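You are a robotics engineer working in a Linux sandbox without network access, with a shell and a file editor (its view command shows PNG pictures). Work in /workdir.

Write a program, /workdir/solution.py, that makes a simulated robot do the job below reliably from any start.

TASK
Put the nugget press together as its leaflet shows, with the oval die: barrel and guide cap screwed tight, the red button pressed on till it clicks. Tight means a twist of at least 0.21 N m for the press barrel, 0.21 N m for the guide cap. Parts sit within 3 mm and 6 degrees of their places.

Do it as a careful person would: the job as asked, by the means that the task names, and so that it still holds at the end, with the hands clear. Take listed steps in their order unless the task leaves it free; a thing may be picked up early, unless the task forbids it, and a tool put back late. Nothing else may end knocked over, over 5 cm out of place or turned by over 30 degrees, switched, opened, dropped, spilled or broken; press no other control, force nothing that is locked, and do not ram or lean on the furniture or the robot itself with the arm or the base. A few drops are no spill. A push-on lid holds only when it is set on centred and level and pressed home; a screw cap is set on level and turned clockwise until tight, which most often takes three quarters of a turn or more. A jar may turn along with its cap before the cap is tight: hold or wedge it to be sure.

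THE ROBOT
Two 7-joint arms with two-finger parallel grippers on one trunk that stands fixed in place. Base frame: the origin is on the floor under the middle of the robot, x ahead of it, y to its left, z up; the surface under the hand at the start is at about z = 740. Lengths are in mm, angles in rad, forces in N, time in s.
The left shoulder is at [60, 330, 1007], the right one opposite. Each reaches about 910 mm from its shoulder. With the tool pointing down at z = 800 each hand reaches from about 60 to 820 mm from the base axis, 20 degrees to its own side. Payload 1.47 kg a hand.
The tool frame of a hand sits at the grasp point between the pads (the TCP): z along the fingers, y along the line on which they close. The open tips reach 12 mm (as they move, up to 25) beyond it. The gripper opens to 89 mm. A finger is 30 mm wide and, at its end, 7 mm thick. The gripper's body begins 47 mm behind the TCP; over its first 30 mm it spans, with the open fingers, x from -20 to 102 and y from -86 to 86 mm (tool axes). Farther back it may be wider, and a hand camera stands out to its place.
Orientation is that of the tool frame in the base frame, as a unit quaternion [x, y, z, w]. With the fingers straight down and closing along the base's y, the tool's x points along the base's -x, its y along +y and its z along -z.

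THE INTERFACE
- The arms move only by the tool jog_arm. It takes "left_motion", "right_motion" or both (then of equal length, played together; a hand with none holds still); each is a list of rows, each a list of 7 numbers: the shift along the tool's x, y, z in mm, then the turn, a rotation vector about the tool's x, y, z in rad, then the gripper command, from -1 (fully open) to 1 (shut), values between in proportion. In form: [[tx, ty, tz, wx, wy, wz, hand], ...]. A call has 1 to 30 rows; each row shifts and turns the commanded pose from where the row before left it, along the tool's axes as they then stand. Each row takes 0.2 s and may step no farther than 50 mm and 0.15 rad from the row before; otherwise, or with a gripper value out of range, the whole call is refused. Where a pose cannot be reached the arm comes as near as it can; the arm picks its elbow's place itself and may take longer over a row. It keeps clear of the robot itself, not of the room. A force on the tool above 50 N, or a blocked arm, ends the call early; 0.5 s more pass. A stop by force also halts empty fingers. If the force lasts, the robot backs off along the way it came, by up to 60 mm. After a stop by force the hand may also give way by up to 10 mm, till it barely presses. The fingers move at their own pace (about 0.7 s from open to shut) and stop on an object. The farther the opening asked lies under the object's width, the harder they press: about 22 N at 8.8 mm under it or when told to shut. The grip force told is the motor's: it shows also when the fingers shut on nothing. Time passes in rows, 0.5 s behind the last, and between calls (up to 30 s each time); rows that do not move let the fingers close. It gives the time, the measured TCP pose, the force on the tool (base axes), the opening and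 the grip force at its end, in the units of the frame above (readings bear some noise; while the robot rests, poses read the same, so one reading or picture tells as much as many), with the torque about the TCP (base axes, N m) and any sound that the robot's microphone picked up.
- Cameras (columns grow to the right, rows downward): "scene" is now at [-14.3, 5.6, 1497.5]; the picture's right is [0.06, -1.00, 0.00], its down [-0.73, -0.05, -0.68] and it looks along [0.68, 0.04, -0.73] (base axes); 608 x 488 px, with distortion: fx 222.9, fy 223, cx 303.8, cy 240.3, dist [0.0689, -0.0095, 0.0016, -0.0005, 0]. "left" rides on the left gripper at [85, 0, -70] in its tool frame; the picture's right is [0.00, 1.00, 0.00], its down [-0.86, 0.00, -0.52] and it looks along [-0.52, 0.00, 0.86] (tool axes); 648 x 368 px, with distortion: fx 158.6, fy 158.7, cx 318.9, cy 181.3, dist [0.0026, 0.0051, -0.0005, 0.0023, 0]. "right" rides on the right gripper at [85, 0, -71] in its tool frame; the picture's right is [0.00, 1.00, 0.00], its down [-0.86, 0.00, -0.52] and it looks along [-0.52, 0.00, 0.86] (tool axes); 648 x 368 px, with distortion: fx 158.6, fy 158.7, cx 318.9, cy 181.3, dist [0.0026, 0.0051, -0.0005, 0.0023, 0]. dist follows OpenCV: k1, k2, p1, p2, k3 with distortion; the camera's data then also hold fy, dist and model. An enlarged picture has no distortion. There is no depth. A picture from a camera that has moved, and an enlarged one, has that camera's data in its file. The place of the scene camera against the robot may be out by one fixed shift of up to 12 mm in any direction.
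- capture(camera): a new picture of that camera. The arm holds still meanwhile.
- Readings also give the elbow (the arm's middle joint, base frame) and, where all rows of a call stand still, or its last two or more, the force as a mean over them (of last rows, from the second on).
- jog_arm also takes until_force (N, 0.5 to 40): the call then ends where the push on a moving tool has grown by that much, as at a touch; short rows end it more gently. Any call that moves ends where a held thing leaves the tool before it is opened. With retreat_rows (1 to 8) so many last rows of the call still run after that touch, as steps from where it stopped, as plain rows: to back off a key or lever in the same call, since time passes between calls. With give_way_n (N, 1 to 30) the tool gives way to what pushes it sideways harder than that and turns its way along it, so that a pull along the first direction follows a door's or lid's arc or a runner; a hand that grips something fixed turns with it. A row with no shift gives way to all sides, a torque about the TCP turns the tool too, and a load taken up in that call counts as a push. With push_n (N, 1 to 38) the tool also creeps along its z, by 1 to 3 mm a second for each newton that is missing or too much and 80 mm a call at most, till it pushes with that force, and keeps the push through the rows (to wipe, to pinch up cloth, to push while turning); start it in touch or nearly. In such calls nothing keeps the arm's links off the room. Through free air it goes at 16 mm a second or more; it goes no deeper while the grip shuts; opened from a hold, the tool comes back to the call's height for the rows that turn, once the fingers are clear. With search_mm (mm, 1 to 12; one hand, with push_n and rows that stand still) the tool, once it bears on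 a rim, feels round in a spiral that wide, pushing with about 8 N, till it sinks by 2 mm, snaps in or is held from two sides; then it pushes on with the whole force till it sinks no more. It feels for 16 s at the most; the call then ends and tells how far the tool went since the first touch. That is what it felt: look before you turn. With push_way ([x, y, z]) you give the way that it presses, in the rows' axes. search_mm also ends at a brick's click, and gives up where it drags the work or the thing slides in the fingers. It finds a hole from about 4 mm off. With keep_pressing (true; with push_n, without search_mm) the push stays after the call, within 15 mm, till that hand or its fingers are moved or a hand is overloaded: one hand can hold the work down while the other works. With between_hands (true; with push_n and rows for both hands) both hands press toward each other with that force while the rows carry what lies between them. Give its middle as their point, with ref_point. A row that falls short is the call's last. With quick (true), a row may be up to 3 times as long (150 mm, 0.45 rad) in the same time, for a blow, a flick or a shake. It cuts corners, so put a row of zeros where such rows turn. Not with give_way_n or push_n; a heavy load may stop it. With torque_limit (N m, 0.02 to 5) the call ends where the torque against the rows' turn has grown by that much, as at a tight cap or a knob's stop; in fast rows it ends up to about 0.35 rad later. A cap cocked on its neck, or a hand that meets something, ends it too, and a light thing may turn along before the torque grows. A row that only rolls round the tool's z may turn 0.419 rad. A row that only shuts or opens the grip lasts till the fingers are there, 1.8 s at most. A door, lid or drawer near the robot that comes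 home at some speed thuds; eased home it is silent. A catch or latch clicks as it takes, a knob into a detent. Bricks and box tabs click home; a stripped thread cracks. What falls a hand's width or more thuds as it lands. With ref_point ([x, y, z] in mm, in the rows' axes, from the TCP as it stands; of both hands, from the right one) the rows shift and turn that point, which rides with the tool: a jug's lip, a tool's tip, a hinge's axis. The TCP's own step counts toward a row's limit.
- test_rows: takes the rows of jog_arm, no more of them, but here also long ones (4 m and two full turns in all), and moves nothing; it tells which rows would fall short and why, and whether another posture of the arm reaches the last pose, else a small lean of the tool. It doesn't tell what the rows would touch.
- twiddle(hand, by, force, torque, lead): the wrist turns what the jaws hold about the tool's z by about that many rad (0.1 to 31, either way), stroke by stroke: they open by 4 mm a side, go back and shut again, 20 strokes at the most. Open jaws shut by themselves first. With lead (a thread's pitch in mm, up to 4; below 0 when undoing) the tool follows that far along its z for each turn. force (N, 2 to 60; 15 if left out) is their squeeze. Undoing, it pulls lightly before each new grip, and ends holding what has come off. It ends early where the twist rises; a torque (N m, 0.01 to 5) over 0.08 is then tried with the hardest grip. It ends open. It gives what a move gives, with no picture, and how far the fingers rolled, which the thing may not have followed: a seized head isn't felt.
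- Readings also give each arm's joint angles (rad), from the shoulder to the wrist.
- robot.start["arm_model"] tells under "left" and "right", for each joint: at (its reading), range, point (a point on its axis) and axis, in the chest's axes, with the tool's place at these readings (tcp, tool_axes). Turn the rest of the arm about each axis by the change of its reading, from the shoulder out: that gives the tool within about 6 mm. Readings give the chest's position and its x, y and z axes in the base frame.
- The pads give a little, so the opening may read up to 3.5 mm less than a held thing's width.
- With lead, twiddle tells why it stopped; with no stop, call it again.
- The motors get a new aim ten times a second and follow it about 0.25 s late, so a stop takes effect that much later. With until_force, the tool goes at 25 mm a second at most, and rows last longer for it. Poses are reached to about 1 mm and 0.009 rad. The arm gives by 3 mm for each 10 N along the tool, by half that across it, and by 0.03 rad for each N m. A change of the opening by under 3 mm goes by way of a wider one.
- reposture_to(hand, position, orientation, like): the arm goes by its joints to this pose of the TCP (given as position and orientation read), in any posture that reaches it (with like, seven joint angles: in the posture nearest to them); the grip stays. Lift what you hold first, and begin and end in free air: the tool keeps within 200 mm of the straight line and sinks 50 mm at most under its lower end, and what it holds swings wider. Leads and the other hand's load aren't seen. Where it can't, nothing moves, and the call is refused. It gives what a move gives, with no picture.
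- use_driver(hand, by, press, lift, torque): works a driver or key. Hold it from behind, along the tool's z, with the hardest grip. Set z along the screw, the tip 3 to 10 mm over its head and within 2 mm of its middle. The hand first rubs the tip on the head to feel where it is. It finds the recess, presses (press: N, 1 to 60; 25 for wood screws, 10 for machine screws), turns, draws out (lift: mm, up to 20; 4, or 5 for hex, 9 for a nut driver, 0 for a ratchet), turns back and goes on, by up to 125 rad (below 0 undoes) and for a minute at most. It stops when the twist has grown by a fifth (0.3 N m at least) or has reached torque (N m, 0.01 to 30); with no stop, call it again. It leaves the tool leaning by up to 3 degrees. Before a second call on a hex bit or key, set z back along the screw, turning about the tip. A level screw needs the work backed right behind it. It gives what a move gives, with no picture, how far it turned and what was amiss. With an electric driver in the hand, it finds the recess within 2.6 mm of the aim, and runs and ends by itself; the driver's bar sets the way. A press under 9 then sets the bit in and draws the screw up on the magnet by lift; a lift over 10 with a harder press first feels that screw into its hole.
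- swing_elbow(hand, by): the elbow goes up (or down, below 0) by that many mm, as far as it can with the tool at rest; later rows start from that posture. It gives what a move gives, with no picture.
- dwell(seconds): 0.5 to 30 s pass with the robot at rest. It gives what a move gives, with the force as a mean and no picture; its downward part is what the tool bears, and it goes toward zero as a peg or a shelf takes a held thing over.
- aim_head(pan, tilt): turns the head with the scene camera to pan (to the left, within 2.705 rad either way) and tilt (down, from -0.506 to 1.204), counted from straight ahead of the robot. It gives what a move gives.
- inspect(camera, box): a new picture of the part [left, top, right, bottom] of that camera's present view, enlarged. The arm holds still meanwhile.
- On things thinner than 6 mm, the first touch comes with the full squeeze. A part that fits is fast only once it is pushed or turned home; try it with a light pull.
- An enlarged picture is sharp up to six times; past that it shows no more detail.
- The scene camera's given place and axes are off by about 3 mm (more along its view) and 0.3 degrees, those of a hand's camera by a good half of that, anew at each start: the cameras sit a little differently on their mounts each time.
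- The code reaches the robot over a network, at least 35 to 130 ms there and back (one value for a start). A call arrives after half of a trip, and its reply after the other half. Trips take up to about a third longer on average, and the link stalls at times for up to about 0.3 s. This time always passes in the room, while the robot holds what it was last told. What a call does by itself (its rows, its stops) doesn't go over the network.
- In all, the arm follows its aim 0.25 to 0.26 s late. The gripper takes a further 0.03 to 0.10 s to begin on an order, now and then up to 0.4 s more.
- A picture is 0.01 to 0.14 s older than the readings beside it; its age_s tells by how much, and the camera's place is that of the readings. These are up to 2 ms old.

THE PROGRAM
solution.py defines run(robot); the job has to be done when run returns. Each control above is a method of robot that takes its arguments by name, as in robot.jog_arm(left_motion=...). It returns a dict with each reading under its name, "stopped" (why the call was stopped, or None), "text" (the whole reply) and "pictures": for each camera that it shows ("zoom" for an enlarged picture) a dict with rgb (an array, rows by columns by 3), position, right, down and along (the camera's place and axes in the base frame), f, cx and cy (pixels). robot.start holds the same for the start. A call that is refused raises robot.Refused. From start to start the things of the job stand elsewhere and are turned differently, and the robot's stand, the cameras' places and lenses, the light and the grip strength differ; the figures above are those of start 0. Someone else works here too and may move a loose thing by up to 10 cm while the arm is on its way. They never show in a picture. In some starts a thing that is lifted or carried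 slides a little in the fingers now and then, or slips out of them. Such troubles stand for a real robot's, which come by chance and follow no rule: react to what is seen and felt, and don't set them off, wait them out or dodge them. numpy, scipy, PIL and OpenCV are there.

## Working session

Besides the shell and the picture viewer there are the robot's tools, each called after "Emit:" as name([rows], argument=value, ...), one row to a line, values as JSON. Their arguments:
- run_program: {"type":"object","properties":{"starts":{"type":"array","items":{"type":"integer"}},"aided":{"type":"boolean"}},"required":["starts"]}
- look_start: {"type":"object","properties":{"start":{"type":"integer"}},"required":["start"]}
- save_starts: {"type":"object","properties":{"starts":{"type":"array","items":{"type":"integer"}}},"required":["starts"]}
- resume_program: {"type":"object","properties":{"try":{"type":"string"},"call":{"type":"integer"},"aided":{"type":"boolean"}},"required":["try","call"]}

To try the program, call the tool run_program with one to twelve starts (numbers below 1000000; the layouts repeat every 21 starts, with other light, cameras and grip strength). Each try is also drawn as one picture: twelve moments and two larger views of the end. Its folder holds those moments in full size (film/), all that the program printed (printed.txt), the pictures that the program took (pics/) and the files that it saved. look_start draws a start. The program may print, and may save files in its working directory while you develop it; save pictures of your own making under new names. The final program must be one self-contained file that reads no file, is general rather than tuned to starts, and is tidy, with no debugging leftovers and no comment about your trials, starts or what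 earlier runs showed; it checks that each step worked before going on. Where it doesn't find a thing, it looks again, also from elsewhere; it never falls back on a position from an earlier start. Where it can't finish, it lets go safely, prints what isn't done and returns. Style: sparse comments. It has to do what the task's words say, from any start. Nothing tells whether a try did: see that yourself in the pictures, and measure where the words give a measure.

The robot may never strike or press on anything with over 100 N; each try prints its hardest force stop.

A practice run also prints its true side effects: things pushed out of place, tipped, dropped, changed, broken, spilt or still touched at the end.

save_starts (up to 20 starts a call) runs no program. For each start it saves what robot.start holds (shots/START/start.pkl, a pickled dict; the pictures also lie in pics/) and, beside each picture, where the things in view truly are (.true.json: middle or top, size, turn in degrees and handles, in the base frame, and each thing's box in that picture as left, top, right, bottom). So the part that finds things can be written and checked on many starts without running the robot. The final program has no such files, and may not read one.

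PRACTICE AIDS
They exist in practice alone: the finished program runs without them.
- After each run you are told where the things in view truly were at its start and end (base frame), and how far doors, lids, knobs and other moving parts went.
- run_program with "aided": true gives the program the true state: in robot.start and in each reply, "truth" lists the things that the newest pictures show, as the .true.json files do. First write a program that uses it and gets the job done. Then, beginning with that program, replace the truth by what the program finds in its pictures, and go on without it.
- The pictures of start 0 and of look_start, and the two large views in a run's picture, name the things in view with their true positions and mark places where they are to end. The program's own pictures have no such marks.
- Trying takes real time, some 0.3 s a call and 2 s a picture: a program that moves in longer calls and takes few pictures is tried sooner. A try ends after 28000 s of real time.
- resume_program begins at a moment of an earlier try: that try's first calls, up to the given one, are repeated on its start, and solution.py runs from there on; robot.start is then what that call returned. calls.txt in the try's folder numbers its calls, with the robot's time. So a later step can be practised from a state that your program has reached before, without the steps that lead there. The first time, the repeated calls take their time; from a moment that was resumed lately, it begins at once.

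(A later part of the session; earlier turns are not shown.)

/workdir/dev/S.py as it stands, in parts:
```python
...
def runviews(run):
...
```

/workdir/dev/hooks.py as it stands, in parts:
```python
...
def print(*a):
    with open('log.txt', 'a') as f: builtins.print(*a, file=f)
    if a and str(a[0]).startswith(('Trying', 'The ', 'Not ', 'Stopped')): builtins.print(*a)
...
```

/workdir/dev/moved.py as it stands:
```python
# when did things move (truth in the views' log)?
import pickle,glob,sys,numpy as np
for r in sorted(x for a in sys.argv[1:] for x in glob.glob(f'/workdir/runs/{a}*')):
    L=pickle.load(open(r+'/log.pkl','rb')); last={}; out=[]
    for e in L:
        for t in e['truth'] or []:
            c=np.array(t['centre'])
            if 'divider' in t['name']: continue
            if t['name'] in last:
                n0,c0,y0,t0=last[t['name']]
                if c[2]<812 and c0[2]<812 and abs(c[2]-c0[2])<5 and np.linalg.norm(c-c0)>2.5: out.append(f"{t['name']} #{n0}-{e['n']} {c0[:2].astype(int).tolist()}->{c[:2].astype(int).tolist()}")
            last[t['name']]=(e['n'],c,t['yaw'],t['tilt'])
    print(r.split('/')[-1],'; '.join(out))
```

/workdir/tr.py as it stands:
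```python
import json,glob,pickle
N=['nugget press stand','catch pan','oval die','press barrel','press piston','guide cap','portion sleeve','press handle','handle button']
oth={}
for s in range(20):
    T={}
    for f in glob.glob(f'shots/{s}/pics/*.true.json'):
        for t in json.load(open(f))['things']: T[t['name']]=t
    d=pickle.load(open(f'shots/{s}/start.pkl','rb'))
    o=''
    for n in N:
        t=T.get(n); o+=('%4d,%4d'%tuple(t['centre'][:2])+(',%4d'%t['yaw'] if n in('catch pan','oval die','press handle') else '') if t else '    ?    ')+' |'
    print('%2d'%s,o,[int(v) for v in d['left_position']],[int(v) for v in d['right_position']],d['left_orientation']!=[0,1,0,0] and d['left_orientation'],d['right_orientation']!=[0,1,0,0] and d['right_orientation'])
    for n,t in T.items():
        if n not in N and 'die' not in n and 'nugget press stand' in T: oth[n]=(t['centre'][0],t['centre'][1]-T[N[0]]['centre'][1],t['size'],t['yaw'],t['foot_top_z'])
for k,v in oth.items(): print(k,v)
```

Emit:
run_program(starts=[16,17,12,13,5,7], aided=true)

```text
start 16: the program ran to its end; ended at 1294 s after 820 calls; force stops 0; side effects: none; picture: runs/031_start16/film.png
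truly, at the start (base frame, mm): catch pan middle [706.0, -199.0, 751.0], turned -86.0 degrees; oval die middle [580.0, 62.0, 758.0], turned -72.0 degrees; press piston middle [713.0, 128.0, 801.0], turned -98.0 degrees; portion sleeve middle [605.0, -92.0, 747.0], turned 33.0 degrees; press handle middle [711.0, -282.0, 747.0], turned -3.0 degrees; press barrel middle [539.0, -61.0, 773.0], turned -79.0 degrees; guide cap middle [581.0, -173.0, 753.0], turned -101.0 degrees; handle button middle [623.0, -281.0, 748.0], turned 88.0 degrees; noodle die middle [584.0, 148.0, 758.0], turned -92.0 degrees; die board middle [582.0, 105.0, 747.0], turned -92.0 degrees; enamel pot cover middle [598.0, 340.0, 761.0], turned -90.0 degrees; nugget press stand middle [713.0, -70.0, 772.0], turned -90.0 degrees; gauze strainer middle [726.0, 262.0, 752.0], turned -90.0 degrees
truly, at the end (base frame, mm): catch pan middle [709.0, -70.0, 765.0], turned -89.0 degrees; oval die middle [723.0, -70.0, 793.0], turned -90.0 degrees; press piston middle [723.0, -70.0, 857.0], turned -99.0 degrees; portion sleeve middle [723.0, -70.0, 886.0], turned 20.0 degrees; press handle middle [723.0, -70.0, 900.0], turned 90.0 degrees; press barrel middle [723.0, -70.0, 829.0], turned -74.0 degrees; guide cap middle [723.0, -70.0, 866.0], turned -81.0 degrees; handle button middle [723.0, -70.0, 916.0], turned 141.0 degrees; gold divider middle [568.0, -607.0, 768.0], turned -90.0 degrees; gold divider middle [568.0, -637.0, 768.0], turned -90.0 degrees; divider holder middle [568.0, -622.0, 749.0], turned -90.0 degrees; charcoal cartridge middle [588.0, 530.0, 761.0], turned -90.0 degrees; filter bowl middle [723.0, 597.0, 772.0], turned -90.0 degrees; party box cover middle [628.0, -472.0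, 757.0], turned 0.0 degrees; oil filter pot middle [723.0, 425.0, 790.0], turned -90.0 degrees; roll rack middle [730.0, -760.0, 749.0], turned 0.0 degrees
Trying again: the barrel is not where it was.
Trying again: test abort.
Trying again: the sleeve slipped from the fingers.
The press is put together.

start 17: the program ran to its end; ended at 1194 s after 690 calls; force stops 0; side effects: none; picture: runs/031_start17/film.png
truly, at the start (base frame, mm): catch pan middle [697.0, -133.0, 751.0], turned -91.0 degrees; oval die middle [598.0, 137.0, 758.0], turned -70.0 degrees; press piston middle [719.0, 168.0, 801.0], turned 80.0 degrees; portion sleeve middle [528.0, 134.0, 747.0], turned 57.0 degrees; press handle middle [656.0, -227.0, 747.0], turned 179.0 degrees; press barrel middle [572.0, 18.0, 773.0], turned -156.0 degrees; guide cap middle [551.0, -104.0, 753.0], turned -86.0 degrees; handle button middle [564.0, -208.0, 748.0], turned 133.0 degrees; party box cover middle [628.0, -372.0, 757.0], turned 0.0 degrees; noodle die middle [598.0, 223.0, 758.0], turned -90.0 degrees; die board middle [598.0, 180.0, 747.0], turned -90.0 degrees; gold divider middle [568.0, -507.0, 768.0], turned -90.0 degrees; gold divider middle [568.0, -537.0, 768.0], turned -90.0 degrees; divider holder middle [568.0, -522.0, 749.0], turned -90.0 degrees; nugget press stand middle [713.0, 30.0, 772.0], turned -90.0 degrees; enamel pot cover middle [598.0, 440.0, 761.0], turned -90.0 degrees
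truly, at the end (base frame, mm): catch pan middle [711.0, 31.0, 765.0], turned -90.0 degrees; oval die middle [722.0, 30.0, 793.0], turned -86.0 degrees; press piston middle [723.0, 30.0, 857.0], turned 81.0 degrees; portion sleeve middle [723.0, 30.0, 886.0], turned 65.0 degrees; press handle middle [723.0, 30.0, 900.0], turned -90.0 degrees; press barrel middle [723.0, 30.0, 829.0], turned -165.0 degrees; guide cap middle [723.0, 30.0, 866.0], turned -66.0 degrees; handle button middle [723.0, 30.0, 916.0], turned 133.0 degrees; gold divider middle [568.0, -537.0, 768.0], turned -90.0 degrees; gold divider middle [568.0, -507.0, 768.0], turned -90.0 degrees; charcoal cartridge middle [588.0, 630.0, 761.0], turned -90.0 degrees; divider holder middle [568.0, -522.0, 749.0], turned -90.0 degrees; oil filter pot middle [723.0, 525.0, 790.0], turned -90.0 degrees; enamel pot cover middle [598.0, 440.0, 761.0], turned -90.0 degrees; filter bowl middle [723.0, 697.0, 772.0], turned -90.0 degrees; roll rack middle [730.0, -660.0, 749.0], turned 0.0 degrees
Trying again: test abort.
Trying again: the sleeve is not where it was.
The press is put together.

start 12: the program ran to its end; ended at 1175 s after 471 calls; force stops 0; side effects: press cap on the floor; picture: runs/031_start12/film.png
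truly, at the start (base frame, mm): catch pan middle [730.0, -151.0, 751.0], turned -92.0 degrees; oval die middle [584.0, 105.0, 758.0], turned -63.0 degrees; press piston middle [674.0, 182.0, 801.0], turned 103.0 degrees; portion sleeve middle [513.0, -21.0, 747.0], turned 40.0 degrees; press handle middle [680.0, -260.0, 747.0], turned -168.0 degrees; press barrel middle [706.0, 99.0, 773.0], turned -83.0 degrees; guide cap middle [586.0, -101.0, 753.0], turned 94.0 degrees; handle button middle [540.0, -174.0, 748.0], turned -11.0 degrees; noodle die middle [575.0, 190.0, 758.0], turned -83.0 degrees; die board middle [580.0, 148.0, 747.0], turned -83.0 degrees; enamel pot cover middle [598.0, 390.0, 761.0], turned -90.0 degrees; party box cover middle [628.0, -422.0, 757.0], turned 0.0 degrees; nugget press stand middle [713.0, -20.0, 772.0], turned -90.0 degrees
truly, at the end (base frame, mm): catch pan middle [711.0, -19.0, 765.0], turned -90.0 degrees; oval die middle [723.0, -20.0, 793.0], turned -92.0 degrees; press piston middle [723.0, -20.0, 857.0], turned 103.0 degrees; portion sleeve middle [513.0, -21.0, 747.0], turned 40.0 degrees; press handle middle [680.0, -260.0, 747.0], turned -168.0 degrees; press barrel middle [723.0, -20.0, 829.0], turned -73.0 degrees; guide cap middle [498.0, -16.0, 13.0], turned -174.0 degrees; handle button middle [540.0, -174.0, 748.0], turned -11.0 degrees; gold divider middle [568.0, -587.0, 768.0], turned -90.0 degrees; gold divider middle [568.0, -557.0, 768.0], turned -90.0 degrees; charcoal cartridge middle [588.0, 580.0, 761.0], turned -90.0 degrees; divider holder middle [568.0, -572.0, 749.0], turned -90.0 degrees; filter bowl middle [723.0, 647.0, 772.0], turned -90.0 degrees; oil filter pot middle [723.0, 475.0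, 790.0], turned -90.0 degrees; party box cover middle [628.0, -422.0, 757.0], turned 0.0 degrees; enamel pot cover middle [598.0, 390.0, 761.0], turned -90.0 degrees
Trying again: the guide cap slipped from the fingers.
Trying again: the guide cap is nowhere to be seen.
Trying again: the guide cap is nowhere to be seen.
Trying again: the guide cap is nowhere to be seen.
Stopped: the guide cap could not be put in its place.
Not in place: guide cap, sleeve, handle, button.

start 13: the program ran to its end; ended at 1206 s after 625 calls; force stops 0; side effects: none; picture: runs/031_start13/film.png
truly, at the start (base frame, mm): catch pan middle [689.0, -95.0, 751.0], turned -89.0 degrees; oval die middle [597.0, 153.0, 758.0], turned -67.0 degrees; press piston middle [727.0, 242.0, 801.0], turned -118.0 degrees; portion sleeve middle [812.0, -234.0, 747.0], turned -112.0 degrees; press handle middle [576.0, 36.0, 747.0], turned 35.0 degrees; press barrel middle [691.0, 151.0, 773.0], turned 157.0 degrees; guide cap middle [684.0, -189.0, 753.0], turned 6.0 degrees; handle button middle [619.0, -195.0, 748.0], turned 100.0 degrees; noodle die middle [593.0, 239.0, 758.0], turned -87.0 degrees; die board middle [595.0, 196.0, 747.0], turned -87.0 degrees; enamel pot cover middle [598.0, 440.0, 761.0], turned -90.0 degrees; gauze strainer middle [726.0, 362.0, 752.0], turned -90.0 degrees; party box cover middle [628.0, -372.0, 757.0], turned 0.0 degrees; nugget press stand middle [713.0, 30.0, 772.0], turned -90.0 degrees; oil filter pot middle [723.0, 525.0, 790.0], turned -90.0 degrees
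truly, at the end (base frame, mm): catch pan middle [710.0, 31.0, 765.0], turned -90.0 degrees; oval die middle [723.0, 30.0, 793.0], turned -91.0 degrees; press piston middle [723.0, 31.0, 857.0], turned -106.0 degrees; portion sleeve middle [873.0, -214.0, 747.0], turned -113.0 degrees; press handle middle [576.0, 36.0, 747.0], turned 35.0 degrees; press barrel middle [723.0, 30.0, 829.0], turned 167.0 degrees; guide cap middle [723.0, 30.0, 866.0], turned 17.0 degrees; handle button middle [619.0, -195.0, 748.0], turned 100.0 degrees; gold divider middle [568.0, -537.0, 768.0], turned -90.0 degrees; gold divider middle [568.0, -507.0, 768.0], turned -90.0 degrees; charcoal cartridge middle [588.0, 630.0, 761.0], turned -90.0 degrees; divider holder middle [568.0, -522.0, 749.0], turned -90.0 degrees; oil filter pot middle [723.0, 525.0, 790.0], turned -90.0 degrees; enamel pot cover middle [598.0, 440.0, 761.0], turned -90.0 degrees; filter bowl middle [723.0, 697.0, 772.0], turned -90.0 degrees; roll rack middle [730.0, -660.0, 749.0], turned 0.0 degrees
Trying again: the piston has shifted in the fingers.
Trying again: the sleeve is not where it was.
Trying again: the sleeve is nowhere to be seen.
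Trying again: the sleeve is nowhere to be seen.
Trying again: the sleeve is nowhere to be seen.
Stopped: the sleeve could not be put in its place.
Not in place: sleeve, handle, button.

start 5: the program ran to its end; ended at 1217 s after 716 calls; force stops 0; side effects: none; picture: runs/031_start5/film.png
truly, at the start (base frame, mm): catch pan middle [701.0, 2.0, 751.0], turned -85.0 degrees; oval die middle [569.0, 220.0, 758.0], turned -74.0 degrees; press piston middle [676.0, 353.0, 801.0], turned -34.0 degrees; portion sleeve middle [516.0, -8.0, 747.0], turned 55.0 degrees; press handle middle [655.0, -73.0, 747.0], turned 6.0 degrees; press barrel middle [699.0, 255.0, 773.0], turned 26.0 degrees; guide cap middle [589.0, 6.0, 753.0], turned 76.0 degrees; handle button middle [597.0, 102.0, 748.0], turned -17.0 degrees; noodle die middle [575.0, 306.0, 758.0], turned -94.0 degrees; die board middle [572.0, 263.0, 747.0], turned -94.0 degrees; party box cover middle [628.0, -272.0, 757.0], turned 0.0 degrees
truly, at the end (base frame, mm): catch pan middle [710.0, 130.0, 765.0], turned -89.0 degrees; oval die middle [723.0, 130.0, 793.0], turned -90.0 degrees; press piston middle [723.0, 130.0, 857.0], turned -34.0 degrees; portion sleeve middle [723.0, 130.0, 886.0], turned 55.0 degrees; press handle middle [723.0, 130.0, 900.0], turned -90.0 degrees; press barrel middle [723.0, 130.0, 829.0], turned 84.0 degrees; guide cap middle [723.0, 130.0, 866.0], turned 102.0 degrees; handle button middle [723.0, 130.0, 916.0], turned -37.0 degrees; enamel pot cover middle [598.0, 540.0, 761.0], turned -90.0 degrees; charcoal cartridge middle [588.0, 730.0, 761.0], turned -90.0 degrees; gold divider middle [568.0, -437.0, 768.0], turned -90.0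 degrees; oil filter pot middle [723.0, 625.0, 790.0], turned -90.0 degrees; gold divider middle [568.0, -407.0, 768.0], turned -90.0 degrees; divider holder middle [568.0, -422.0, 749.0], turned -90.0 degrees; chili dip cup middle [718.0, -697.0, 756.0], turned -90.0 degrees; roll rack middle [730.0, -560.0, 749.0], turned 0.0 degrees
Trying again: the barrel slipped from the fingers (test).
Trying again: the handle slipped from the fingers (test).
Trying again: the handle slipped from the fingers.
The press is put together.

start 7: the program ran to its end; ended at 1319 s after 780 calls; force stops 0; side effects: none; picture: runs/031_start7/film.png
truly, at the start (base frame, mm): catch pan middle [708.0, -64.0, 751.0], turned -93.0 degrees; oval die middle [601.0, 234.0, 758.0], turned -49.0 degrees; press piston middle [706.0, 265.0, 801.0], turned -118.0 degrees; portion sleeve middle [556.0, -107.0, 747.0], turned -110.0 degrees; press handle middle [734.0, -171.0, 747.0], turned -36.0 degrees; press barrel middle [581.0, 75.0, 773.0], turned -81.0 degrees; guide cap middle [554.0, -42.0, 753.0], turned -96.0 degrees; handle button middle [620.0, -91.0, 748.0], turned 77.0 degrees; noodle die middle [570.0, 314.0, 758.0], turned -69.0 degrees; die board middle [585.0, 274.0, 747.0], turned -69.0 degrees; party box cover middle [628.0, -322.0, 757.0], turned 0.0 degrees; nugget press stand middle [713.0, 80.0, 772.0], turned -90.0 degrees; enamel pot cover middle [598.0, 490.0, 761.0], turned -90.0 degrees; gauze strainer middle [726.0, 412.0, 752.0], turned -90.0 degrees; gold divider middle [568.0, -457.0, 768.0], turned -90.0 degrees
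truly, at the end (base frame, mm): catch pan middle [710.0, 80.0, 765.0], turned -90.0 degrees; oval die middle [723.0, 80.0, 793.0], turned -85.0 degrees; press piston middle [723.0, 81.0, 857.0], turned -118.0 degrees; portion sleeve middle [723.0, 80.0, 886.0], turned 49.0 degrees; press handle middle [723.0, 80.0, 900.0], turned -90.0 degrees; press barrel middle [723.0, 80.0, 829.0], turned 9.0 degrees; guide cap middle [723.0, 80.0, 866.0], turned -30.0 degrees; handle button middle [723.0, 81.0, 916.0], turned 67.0 degrees; gold divider middle [568.0, -487.0, 768.0], turned -90.0 degrees; charcoal cartridge middle [588.0, 680.0, 761.0], turned -90.0 degrees; gold divider middle [568.0, -457.0, 768.0], turned -90.0 degrees; enamel pot cover middle [598.0, 490.0, 761.0], turned -90.0 degrees; divider holder middle [568.0, -472.0, 749.0], turned -90.0 degrees; oil filter pot middle [723.0, 575.0, 790.0], turned -90.0 degrees; roll rack middle [730.0, -610.0, 749.0], turned 0.0 degrees; filter bowl middle [723.0, 747.0, 772.0], turned -90.0 degrees
Trying again: the oval die slipped from the fingers (test).
Trying again: the guide cap slipped from the fingers (test).
Trying again: the sleeve slipped from the fingers (test).
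The press is put together.
```

```bash
cd /workdir; python dev/moved.py 031; echo; grep -n -A32 "^guide cap" runs/031_start12/log.txt | cut -c1-260 | head -60
```

```text
031_start12 
031_start13 portion sleeve #503-510 [812, -234]->[873, -214]
031_start16 press barrel #50-57 [539, -61]->[577, -28]; press barrel #74-95 [577, -28]->[673, 50]; portion sleeve #533-548 [605, -92]->[585, -59]; press handle #654-672 [711, -282]->[703, -239]
031_start17 press barrel #64-80 [572, 18]->[694, 250]; portion sleeve #516-523 [528, 134]->[531, 192]
031_start5 press barrel #155-171 [699, 255]->[706, 230]
031_start7 press barrel #62-84 [581, 75]->[743, 201]; oval die #159-174 [601, 234]->[659, 140]; guide cap #411-433 [554, -42]->[558, 5]; portion sleeve #602-617 [556, -107]->[553, 111]

103:guide cap [317] cpu 38 mem 341 545.4
104-survey sleeve 0.0 False cpu 39 mem 341
105-survey button 0.0 False cpu 39 mem 341
106-  options 568 [0.4, 0.4, 0.4] cpu 40 mem 341
107-  plan guide cap right 62.5 az/lean [(40, 35), (60, 35)] [723.  -19.8 859.  -50.1   0. ] cpu 40 mem 341
108-  track guide cap 0.75 [ 585.3 -101.   740.    -0.     0. ]
109-      true guide cap [586.0, -101.0, 753.0] 94.0 0 [740.0, 766.0]
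110-  track guide cap 0.72 [ 585.2 -101.   740.     0.     0. ]
111-      true guide cap [586.0, -101.0, 753.0] 94.0 0 [740.0, 766.0]
112-  at grip [0.3 0.4 0.1] [ 0.2 -0.6 -0.5]
113-  width 62.3 28.2 [-0.2  0.4 -0.5]
114-   #347 STOP stopped in row 15 (right hand): the held thing left the tool; the commanded pose is now the measured one
115-TROUBLE [347] [('right', array([652. , -52.3, 916.1,  59.9, 144.6]), 0.0)]
116-Trying again: the guide cap slipped from the fingers.
117:guide cap [347] cpu 41 mem 341 591.4
118-   #348 heard thud, thud
119-survey sleeve 0.0 False cpu 41 mem 341
120-survey button 0.0 False cpu 41 mem 341
121-  standing 0.22 [691.9 284.1 740.   -0.    0. ] cpu 43 mem 341
122-  suspects [(0.22, [692.0, 284.0, 740.0, -0.0, 0.0]), (0.2, [723.0, -20.0, 853.0, -0.0, 0.0]), (0.19, [723.0, -20.0, 853.0, -0.0, 0.0]), (0.14, [723.0, -20.0, 856.0, -0.0, 0.0]), (0.12, [723.0, -20.0, 856.0, -0.0, 0.0])] cpu 44 mem 341
123-      true guide cap [498.0, -16.0, 13.0] -174.0 180 [0.0, 26.0]
124-  examine guide cap 0.43 [708.6 310.6 772.3  31.8  73.1] [364] cpu 61 mem 341
125-      true guide cap [498.0, -16.0, 13.0] -174.0 180 [0.0, 26.0]
126-  examine guide cap 0.37 [723.9 -21.  856.9  -0.1   1.2] [372] cpu 105 mem 341
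127-      true guide cap [498.0, -16.0, 13.0] -174.0 180 [0.0, 26.0]
128-  suspects left [(0.34, [722.0, 0.0, 892.0, 14.0, 58.0]), (0.28, [708.0, -7.0, 882.0, -15.0, 44.0]), (0.26, [711.0, -7.0, 883.0, 169.0, 152.0]), (0.22, [712.0, -8.0, 880.0, -7.0, 46.0]), (0.0, [548.0, 57.0, 771.0, -25.0, 75.0])] cpu 127 mem 341
129-  suspects left [(0.27, [712.0, -15.0, 885.0, -26.0, 64.0]), (0.26, [694.0, -33.0, 878.0, -2.0, 36.0]), (0.25, [696.0, -27.0, 898.0, 119.0, 136.0]), (0.25, [710.0, -16.0, 887.0, -19.0, 60.0]), (0.23, [718.0, -26.0, 874.0, -176.0, 154.0])] cpu 150 mem 341
130-  suspects right [(0.48, [608.0, 126.0, 780.0, -108.0, 98.0]), (0.25, [716.0, -11.0, 862.0, 2.0, 14.0]), (0.23, [703.0, -7.0, 863.0, -4.0, 26.0]), (0.23, [710.0, -11.0, 888.0, 29.0, 67.0]), (0.21, [708.0, -11.0, 886.0, 174.0, 142.0])] cpu 172 mem 341
131-  examine guide cap 0.03 [ 613.4  143.2  778.5 -138.3  105.4] [396] cpu 176 mem 341
132-      true guide cap [498.0, -16.0, 13.0] -174.0 180 [0.0, 26.0]
133-  suspects right [(0.3, [720.0, -38.0, 882.0, 11.0, 44.0]), (0.28, [720.0, -41.0, 892.0, -16.0, 56.0]), (0.26, [724.0, -34.0, 874.0, -38.0, 66.0]), (0.24, [713.0, -32.0, 874.0, -1.0, 43.0]), (0.18, [712.0, -34.0, 895.0, -3.0, 51.0])] cpu 196 mem 341
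134-TROUBLE [400] [('right', array([ 671.3, -107.2,  978.5,   59.4,  134.7]), 80.1)]
135-Trying again: the guide cap is nowhere to be seen.
136:guide cap [400] cpu 196 mem 341 786.5
137-survey sleeve 0.0 False cpu 196 mem 341
138-survey button 0.0 False cpu 196 mem 341
139-  standing 0.21 [691.9 284.1 740.   -0.    0. ] cpu 198 mem 341
140-  suspects [(0.21, [692.0, 284.0, 740.0, -0.0, 0.0]), (0.19, [723.0, -20.0, 853.0, -0.0, 0.0]), (0.19, [723.0, -20.0, 853.0, -0.0, 0.0]), (0.14, [723.0, -20.0, 856.0, -0.0, 0.0]), (0.12, [723.0, -20.0, 856.0, -0.0, 0.0])] cpu 199 mem 341
141-      true guide cap [498.0, -16.0, 13.0] -174.0 180 [0.0, 26.0]
142-  examine guide cap 0.24 [ 723.6  -19.7  859.2 -179.7  170.5] [415] cpu 242 mem 341
143-      true guide cap [498.0, -16.0, 13.0] -174.0 180 [0.0, 26.0]
144-  suspects left [(0.28, [708.0, -10.0, 885.0, -2.0, 56.0]), (0.28, [724.0, -3.0, 887.0, 28.0, 63.0]), (0.26, [723.0, -0.0, 889.0, 18.0, 58.0]), (0.23, [719.0, -5.0, 884.0, 9.0, 46.0]), (0.0, [779.0, 144.0, 771.0, -0.0, 150.0])] cpu 266 mem 341
145-  suspects left [(0.3, [703.0, -31.0, 869.0, 7.0, 16.0]), (0.27, [706.0, -25.0, 887.0, -174.0, 158.0]), (0.26, [713.0, -15.0, 883.0, -26.0, 64.0]), (0.25, [710.0, -16.0, 884.0, -16.0, 58.0]), (0.22, [711.0, -30.0, 883.0, -175.0, 162.0])] cpu 287 mem 341
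146-  suspects right [(0.32, [717.0, -11.0, 865.0, 12.0, 27.0]), (0.25, [709.0, -12.0, 881.0, 173.0, 144.0]), (0.24, [710.0, -10.0, 890.0, 30.0, 67.0]), (0.23, [705.0, -4.0, 870.0, 22.0, 23.0]), (0.2, [718.0, -23.0, 891.0, 30.0, 79.0])] cpu 315 mem 341
147-  suspects right [(0.3, [711.0, -33.0, 881.0, -3.0, 39.0]), (0.24, [716.0, -32.0, 889.0, -8.0, 52.0]), (0.19, [716.0, -34.0, 883.0, -5.0, 53.0]), (0.0, [781.0, -193.0, 749.0, 1.0, 15.0]), (0.0, [777.0, -187.0, 769.0, 59.0, 165.0])] cpu 341 mem 341
148-TROUBLE [434] [('right', array([ 672. , -107.3,  981.2,   60.1,  135.2]), 80.1)]
149-Trying again: the guide cap is nowhere to be seen.
150:guide cap [434] cpu 341 mem 341 963.0
151-survey sleeve 0.0 False cpu 341 mem 341
152-survey button 0.0 False cpu 341 mem 341
153-  standing 0.21 [697.  284.2 740.   -0.    0. ] cpu 342 mem 341
154-  suspects [(0.21, [697.0, 284.0, 740.0, -0.0, 0.0]), (0.19, [723.0, -20.0, 853.0, -0.0, 0.0]), (0.19, [723.0, -20.0, 853.0, -0.0, 0.0]), (0.13, [723.0, -20.0, 856.0, -0.0, 0.0]), (0.11, [723.0, -20.0, 856.0, -0.0, 0.0])] cpu 344 mem 341
155-      true guide cap [498.0, -16.0, 13.0] -174.0 180 [0.0, 26.0]
156-  examine guide cap 0.38 [724.5 -20.9 857.1  -0.1   1.7] [449] cpu 388 mem 341
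157-      true guide cap [498.0, -16.0, 13.0] -174.0 180 [0.0, 26.0]
158-  suspects left [(0.31, [706.0, -7.0, 889.0, -14.0, 47.0]), (0.31, [718.0, 2.0, 895.0, 36.0, 68.0]), (0.27, [718.0, -0.0, 885.0, 35.0, 63.0]), (0.0, [559.0, -3.0, 767.0, -32.0, 75.0]), (0.0, [738.0, 160.0, 770.0, -32.0, 75.0])] cpu 410 mem 341
159-  suspects left [(0.27, [716.0, -27.0, 870.0, -172.0, 160.0]), (0.23, [711.0, -16.0, 884.0, -18.0, 62.0]), (0.22, [713.0, -29.0, 888.0, -171.0, 155.0]), (0.21, [713.0, -31.0, 879.0, -2.0, 38.0]), (0.21, [700.0, -26.0, 892.0, 121.0, 136.0])] cpu 434 mem 341
160-  suspects right [(0.25, [716.0, -10.0, 864.0, 8.0, 27.0]), (0.25, [708.0, -10.0, 882.0, -172.0, 148.0]), (0.21, [724.0, -11.0, 887.0, 33.0, 72.0]), (0.2, [703.0, -2.0, 867.0, 5.0, 21.0]), (0.19, [709.0, -11.0, 888.0, 30.0, 68.0])] cpu 457 mem 341
161-  suspects right [(0.23, [710.0, -32.0, 883.0, -114.0, 149.0]), (0.2, [717.0, -35.0, 883.0, -1.0, 158.0]), (0.19, [712.0, -39.0, 891.0, -58.0, 159.0]), (0.19, [709.0, -46.0, 885.0, -21.0, 44.0]), (0.18, [720.0, -47.0, 882.0, -1.0, 43.0])] cpu 484 mem 341
162-TROUBLE [468] [('right', array([ 672. , -108.1,  981.8,   60. ,  134.8]), 80.1)]
```

```bash
cd /workdir && grep -n -A36 "^sleeve" runs/031_start13/log.txt | cut -c1-260 | head -50; echo; grep -n -E "examine oval|true oval|in hole|spread|turned|FAULT|DROP" runs/031_start17/log.txt runs/031_start7/log.txt | cut -c1-200
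```

```text
158:sleeve [496] cpu 199 mem 346 992.4
159-  options 398 [2.2, 2.3, 2.4] cpu 199 mem 346
160-  plan sleeve right 19 az/lean [(40, 35), (40, 35)] [723.   30.2 879.   -0.1   0. ] cpu 200 mem 346
161-  track sleeve 0.0 [ 815.1 -239.1  740.    -0.     0. ]
162-      true portion sleeve [873.0, -214.0, 747.0] -113.0 0 [740.0, 754.0]
163-TROUBLE [510] [('right', array([ 810.1, -242.4,  806.7,   40.4,  145.1]), 40.5)]
164-Trying again: the sleeve is not where it was.
165:sleeve [510] cpu 200 mem 346 1010.1
166-  standing 0.0 False cpu 200 mem 346
167-  suspects [(0.15, [819.0, -197.0, 779.0, 10.0, 45.0]), (0.14, [834.0, -192.0, 786.0, -35.0, 75.0]), (0.12, [827.0, -190.0, 779.0, -0.0, 60.0])] cpu 201 mem 346
168-      true portion sleeve [873.0, -214.0, 747.0] -113.0 0 [740.0, 754.0]
169-  examine sleeve 0.02 [723.   30.2 879.3  -0.1   0.7] [526] cpu 202 mem 346
170-      true portion sleeve [873.0, -214.0, 747.0] -113.0 0 [740.0, 754.0]
171-  suspects left [] cpu 202 mem 346
172-  suspects left [] cpu 202 mem 346
173-  suspects right [] cpu 203 mem 346
174-  suspects right [] cpu 203 mem 346
175-TROUBLE [548] [('right', array([673.8, -56. , 982.3,  60.1, 135. ]), 79.8)]
176-Trying again: the sleeve is nowhere to be seen.
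177:sleeve [548] cpu 203 mem 346 1073.4
178-  standing 0.0 False cpu 203 mem 346
179-  suspects [(0.22, [825.0, -193.0, 779.0, 5.0, 54.0]), (0.16, [817.0, -198.0, 779.0, 11.0, 43.0]), (0.11, [834.0, -192.0, 786.0, -36.0, 75.0])] cpu 204 mem 346
180-      true portion sleeve [873.0, -214.0, 747.0] -113.0 0 [740.0, 754.0]
181-  examine sleeve 0.02 [723.   30.4 879.1  -0.1   0.9] [563] cpu 205 mem 346
182-      true portion sleeve [873.0, -214.0, 747.0] -113.0 0 [740.0, 754.0]
183-  suspects left [] cpu 205 mem 346
184-  suspects left [] cpu 205 mem 346
185-  suspects right [] cpu 205 mem 346
186-  suspects right [] cpu 205 mem 346
187-TROUBLE [585] [('right', array([673.8, -56.2, 980. ,  60.1, 135. ]), 79.8)]
188-Trying again: the sleeve is nowhere to be seen.
189:sleeve [585] cpu 205 mem 346 1136.3
190-  standing 0.0 False cpu 206 mem 346
191-  suspects [(0.21, [826.0, -194.0, 779.0, 7.0, 54.0]), (0.15, [819.0, -197.0, 779.0, 11.0, 45.0]), (0.13, [834.0, -192.0, 786.0, -36.0, 75.0])] cpu 207 mem 346
192-      true portion sleeve [873.0, -214.0, 747.0] -113.0 0 [740.0, 754.0]
193-  examine sleeve 0.02 [723.2  30.6 878.8  -0.1   1.5] [600] cpu 208 mem 346
194-      true portion sleeve [873.0, -214.0, 747.0] -113.0 0 [740.0, 754.0]
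195-  suspects left [] cpu 208 mem 346
196-  suspects left [] cpu 208 mem 346
197-  suspects right [] cpu 208 mem 346
198-  suspects right [] cpu 209 mem 346
199-TROUBLE [622] [('right', array([671.4, -56.4, 981.3,  59.7, 135. ]), 79.8)]
200-Trying again: the sleeve is nowhere to be seen.
201-Stopped: the sleeve could not be put in its place.
202-Not in place: sleeve, handle, button.

runs/031_start17/log.txt:52:   FAULT oval die
runs/031_start17/log.txt:56:      true oval die [598.0, 137.0, 758.0] -70.0 0 [755.0, 761.0]
runs/031_start17/log.txt:58:      true oval die [598.0, 137.0, 758.0] -70.0 0 [755.0, 761.0]
runs/031_start17/log.txt:62:      true oval die [723.0, 30.0, 823.0] -63.0 0 [820.0, 826.0]
runs/031_start17/log.txt:64:  examine oval die 0.71 [722.6  30.3 791.4 112.7   0.7] [171] cpu 51 mem 345
runs/031_start17/log.txt:65:      true oval die [723.0, 31.0, 793.0] -66.0 0 [790.0, 796.0]
runs/031_start17/log.txt:69:  in hole [-0.5 -0.1 -6.4] [0.1 0.4 0. ]
runs/031_start17/log.txt:70:  spread 30.3 0.1 [ 0.3  0.5 -1. ]
runs/031_start17/log.txt:71:  turned [722.2  30.  821.8   0.2 155.2] 30.3 [-0.2  0.3 -0.2] [ 2. -2. -2.]
runs/031_start17/log.txt:72:  examine oval die 0.71 [722.5  29.9 790.   92.6   2. ] [197] cpu 51 mem 345
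runs/031_start17/log.txt:73:      true oval die [722.0, 30.0, 793.0] -86.0 0 [790.0, 796.0]
runs/031_start7/log.txt:55:      true oval die [601.0, 234.0, 758.0] -49.0 0 [755.0, 761.0]
runs/031_start7/log.txt:57:      true oval die [601.0, 234.0, 758.0] -49.0 0 [755.0, 761.0]
runs/031_start7/log.txt:60:   DROP oval die [696.7 106.4 819.  -88.    0. ]
runs/031_start7/log.txt:66:      true oval die [659.0, 140.0, 754.0] -152.0 153 [738.0, 770.0]
runs/031_start7/log.txt:67:  examine oval die 0.75 [660.2 139.3 751.2  27.7  26. ] [185] cpu 93 mem 345
runs/031_start7/log.txt:68:      true oval die [659.0, 140.0, 754.0] -152.0 153 [738.0, 770.0]
runs/031_start7/log.txt:72:      true oval die [659.0, 140.0, 754.0] -152.0 153 [738.0, 770.0]
runs/031_start7/log.txt:74:      true oval die [659.0, 140.0, 754.0] -152.0 153 [738.0, 770.0]
runs/031_start7/log.txt:78:      true oval die [722.0, 81.0, 823.0] -87.0 179 [819.0, 827.0]
runs/031_start7/log.txt:80:  examine oval die 0.76 [723.4  80.1 790.   93.6   1. ] [231] cpu 94 mem 345
runs/031_start7/log.txt:81:      true oval die [723.0, 80.0, 793.0] -85.0 180 [790.0, 796.0]
runs/031_start7/log.txt:135:   DROP guide cap [570.4  11.1 755.   20.1   0. ]
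runs/031_start7/log.txt:203:   DROP sleeve [703.3  77.7 933.4  -0.    0. ]
```

```bash
cd /workdir && cat dev/S.py | head -60; cat dev/tsurvey.py; python - <<'EOF'
import sys; sys.path.insert(0,'dev')
from S import *
Ls=runviews('031_start13')
sc=[l for l in Ls if l.camera=='scene' and l.n>510][:2]
print([(l.n,l.file) for l in sc])
import cv2
ims=[cv2.imread(l.file) for l in sc]
print(ims[0].shape)
cv2.imwrite('/tmp/h.png',np.hstack(ims))
EOF
```

```text
# loads src/*.py into one namespace for offline tests
import glob,sys,json,time
sys.path.insert(0,'/workdir/dev')
for _f in sorted(glob.glob('/workdir/src/*.py')):
    exec(compile(open(_f).read(),_f,'exec'),globals())
from util import L,load,grid
np.set_printoptions(precision=2,suppress=True,linewidth=170)
def P(pose): return np.r_[place(pose),heading(pose),tilt(pose)]
def overlay(view,items,s=2,crop=None,flip=True,gain=1.0,others=True):
    im=cv2.resize(np.clip(view.rgb[:,:,::-1]*gain,0,255).astype(np.uint8),None,fx=s,fy=s,interpolation=cv2.INTER_CUBIC)
    allu=[]
    for k,(thing,pose) in enumerate(items):
        pts,uv,n=view.outline(thing,pose,[it for j,it in enumerate(items) if j!=k] if others else ())
        if not len(pts): continue
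        sc=view.scale(pts.mean(0))
        miss,clear=view.nearest_edges(uv,n,max(1.5,.5*sc))
        for q,m,c in zip((uv+.5)*s-.5,miss,clear):
            col=(0,255,0) if c>.4 and abs(m)<max(.8,.3*sc) else (255,0,255)
            cv2.circle(im,(int(round(q[0]*8)),int(round(q[1]*8))),7,col,-1,cv2.LINE_AA,3)
        allu.append(uv*s)
    if crop and allu:
        u=np.vstack(allu); c=(u.min(0)+u.max(0))/2
        x0=int(np.clip(c[0]-crop[0]/2,0,max(0,im.shape[1]-crop[0])));y0=int(np.clip(c[1]-crop[1]/2,0,max(0,im.shape[0]-crop[1])))
        im=im[y0:y0+crop[1],x0:x0+crop[0]]
    return np.ascontiguousarray(im[::-1,::-1]) if flip and view.camera!='scene' else np.ascontiguousarray(im)
CAMT=np.eye(4); CAMT[:3,3]=85,0,-70; CAMT[:3,:3]=Rotation.from_matrix(np.c_[[0,1,0],[-.856,0,-.517],[-.517,0,.856]]).as_matrix()
def tcp(r,h):
    T=shift(*r[h+'_position']); T[:3,:3]=Rotation.from_quat(r[h+'_orientation']).as_matrix(); return T
GREY=np.array((135,132,122),np.float32)
def V(run,n,cam,err=np.eye(4),grey=GREY,opening=89):
    # old pictures without readings: start 0 only, stated pose minus its world offset
    p=L(run,n); C=camera_pose(p)
    if cam=='scene':
        v=View(p,cam,C,err); v.grey=grey; return v
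    T=shift(*{'left':(-.3,-1.25,.3),'right':(1.05,.1,.05)}[cam])@C@inv(CAMT)
    v=View(p,cam,T@CAMT,err,[(T,opening)]); v.grey=grey; return v
def logviews(st,run=14):
    import pickle; out=[]
    for h,r,p in pickle.load(open(f'/workdir/runs/{run:03d}_start{st}/log.pkl','rb')):
        if r[h+'_position'][0]<562 and abs(abs(r[h+'_position'][1])-50)<3: continue
        out.append(View(p,h+str(st),tcp(r,h)@CAMT,np.eye(4),[(tcp(r,h),89)])); out[-1].grey=GREY
    return out
THINGS={t.name:t for t in list(globals().values()) if isinstance(t,Thing)}
def show(pose): return P(pose)
def cpu(): return 'cpu %.0f' % time.process_time()
def runviews(run):
    import pickle,os
    d=f'/workdir/runs/{run}'
    log=pickle.load(open(d+'/log.pkl','rb'))
    files=sorted(glob.glob(d+'/pics/*_zoom.png'),key=lambda f:int(os.path.basename(f).split('_')[0]))
    out=[]
    files=files or [None]*len(log)
    for e,f in zip(log,files[-len(log):] if len(files)>=len(log) else files):
        out.append(Lazy(e,f))
    return out
class Lazy:
    def __init__(s,e,f): s.e,s.file,s.n,s.camera=e,f,e['n'],e['camera']; s._v=None
    @property
    def v(s):
        if s._v is None:
import sys; sys.path.insert(0,'/workdir/dev')
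from S import *
class FakeRig:
    def __init__(s,Ls): s.Ls=list(Ls)
    def view(s,*a): return s.Ls.pop(0).v
for run in sys.argv[1:]:
    print('==',run)
    b=Bench(FakeRig(runviews(run))); b.find_stand(); b.survey(LOOSE)
[(515, '/workdir/runs/031_start13/pics/570_zoom.png'), (517, '/workdir/runs/031_start13/pics/572_zoom.png')]
(486, 608, 3)
```

View /tmp/h.png

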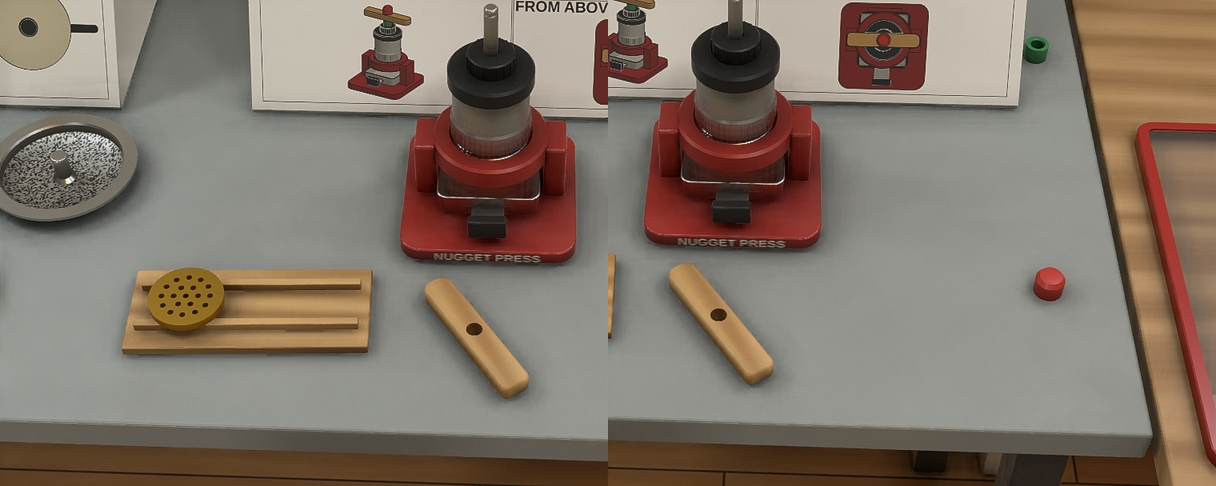

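```bash
cd /workdir && sed -n 60,100p dev/S.py; cat dev/thandle.py | head -50; python tr.py 2>/dev/null | head -5; cat shots/0/pics/000_scene.true.json | head -c 900
```

```text
        if s._v is None:
            e=s.e; p=dict(rgb=cv2.imread(s.file)[:,:,::-1],f=e['f'],cx=e['cx'],cy=e['cy'])
            s._v=View(p,e['camera'],e['carrier'],e['mount'],e['hands']); s._v.grey=e['grey']
        return s._v
    @property
    def things(s): return [(THINGS[n],p) for n,p in list(s.e['poses'].items())+s.e['load']]
def byn(run,n): return min(runviews(run),key=lambda l:abs(l.n-n))
def lean_of(t): return np.degrees(np.arctan2(t[2, 0], -t[2, 2]))
def true(*a): pass
CALLS=[0]
exec(open('/workdir/dev/S.py').read())
import os
cases=[]
for run in sorted(os.listdir('/workdir/runs')):
    if run[:3] not in('017','020','021','018') or not os.path.exists(f'/workdir/runs/{run}/log.pkl'): continue
    for l in runviews(run):
        if l.camera=='scene': continue
        d=dict(list(l.e['poses'].items())+l.e['load'])
        if 'handle' in d and norm(carry(d['handle'],HANDLE.middle)-l.e['point'])<3:
            cases.append((run,l,d['handle'],'held' if l.e['load'] else 'table'))
        elif 'handle' not in d and 'stand' in d and abs(l.e['point'][2]-900)<1 and norm(l.e['point'][:2]-place(d['stand'])[:2])<2:
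            cases.append((run,l,d['stand']@shift(z=153)@yaw(90),'press'))
print(len(cases),Counter(c[3] for c in cases))
for L_,W,C,F in ((54,11.1,6.5,2.5),(54,11.1,6.5,3),(54,11.1,8,3),(54,11.15,8,2.7),(54,11.05,7,2.7)):
    H=Thing("handle", [Slab((-L_, L_), (-W, W), (0, 14), C, F)], HANDLE.holes,HANDLE.paint,HANDLE.marks,period=180, flips=True)
    r={}
    for run,l,pose,kind in cases:
        others=[(t,p) for t,p in l.things if t is not HANDLE and t is not LEAFLET]
        m,p=best_of([l.v],H,[pose],FLAT if kind=='table' else [1.5,1.5,1,1,1,2],others)
        r.setdefault(kind,[]).append(m); l._v=None
    print((L_,W,C,F),{k:np.percentile(v,[15,25,50]).round(2).tolist() for k,v in r.items()})
 0  713,  30 | 722,-132, -93 | 608, 189, -57 | 704, 158 | 735, 253 | 584, -89 | 559,-181 | 691,-207,  -6 | 603,-159 | [445, 126, 1018] [425, -183, 1078] False False
 1  713, -70 | 707,-238,-103 | 566,  51, -75 | 688,  49 | 709, 159 | 555,-185 | 535, -34 | 571,-277, -21 | 711,-328 | [490, 88, 1092] [408, -218, 1079] False False
 2  713,  30 | 727,-127, -97 | 558, 139, -74 | 727, 156 | 711, 241 | 577,  14 | 559,-132 | 725,-212,  -4 | 637,-132 | [442, 133, 1018] [412, -209, 1074] False False
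 3     ?     | 720,-112, -86 | 582, 164, -86 | 729, 156 | 736, 255 | 581, -19 | 721,-189 | 581,-235,-168 | 599,  67 | [415, 203, 1080] [405, -223, 1055] False False
 4     ?     | 721,-213, -92 | 589,  35, -59 | 552, -83 | 696,  60 | 597,-221 | 613,-323 | 777,-307,   1 | 525,-265 | [388, 47, 1084] [418, -327, 1073] False False
{"time_s": 0.0, "things": [{"name": "catch pan", "centre": [722.0, -132.0, 751.0], "size": [76.0, 111.0, 23.0], "yaw": -93.0, "tilt": 0, "foot_top_z": [740.0, 763.0], "box": [335, 225, 352, 244]}, {"name": "oval die", "centre": [608.0, 189.0, 758.0], "size": [53.0, 53.0, 6.0], "yaw": -57.0, "tilt": 0, "foot_top_z": [755.0, 761.0], "box": [264, 244, 277, 255]}, {"name": "press piston", "centre": [735.0, 253.0, 801.0], "size": [48.0, 48.0, 122.0], "yaw": -86.0, "tilt": 0, "foot_top_z": [740.0, 862.0]}, {"name": "portion sleeve", "centre": [559.0, -181.0, 747.0], "size": [19.0, 18.0, 14.0], "yaw": 176.0, "tilt": 0, "foot_top_z": [740.0, 754.0], "box": [355, 261, 360, 267]}, {"name": "press handle", "centre": [691.0, -207.0, 747.0], "size": [108.0, 22.0, 14.0], "yaw": -6.0, "tilt": 0, "foot_top_z": [740.0, 754.0], "box": [358, 232, 363, 251]}, {"name": "press barrel", "centre": [704.0, 158.0
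```

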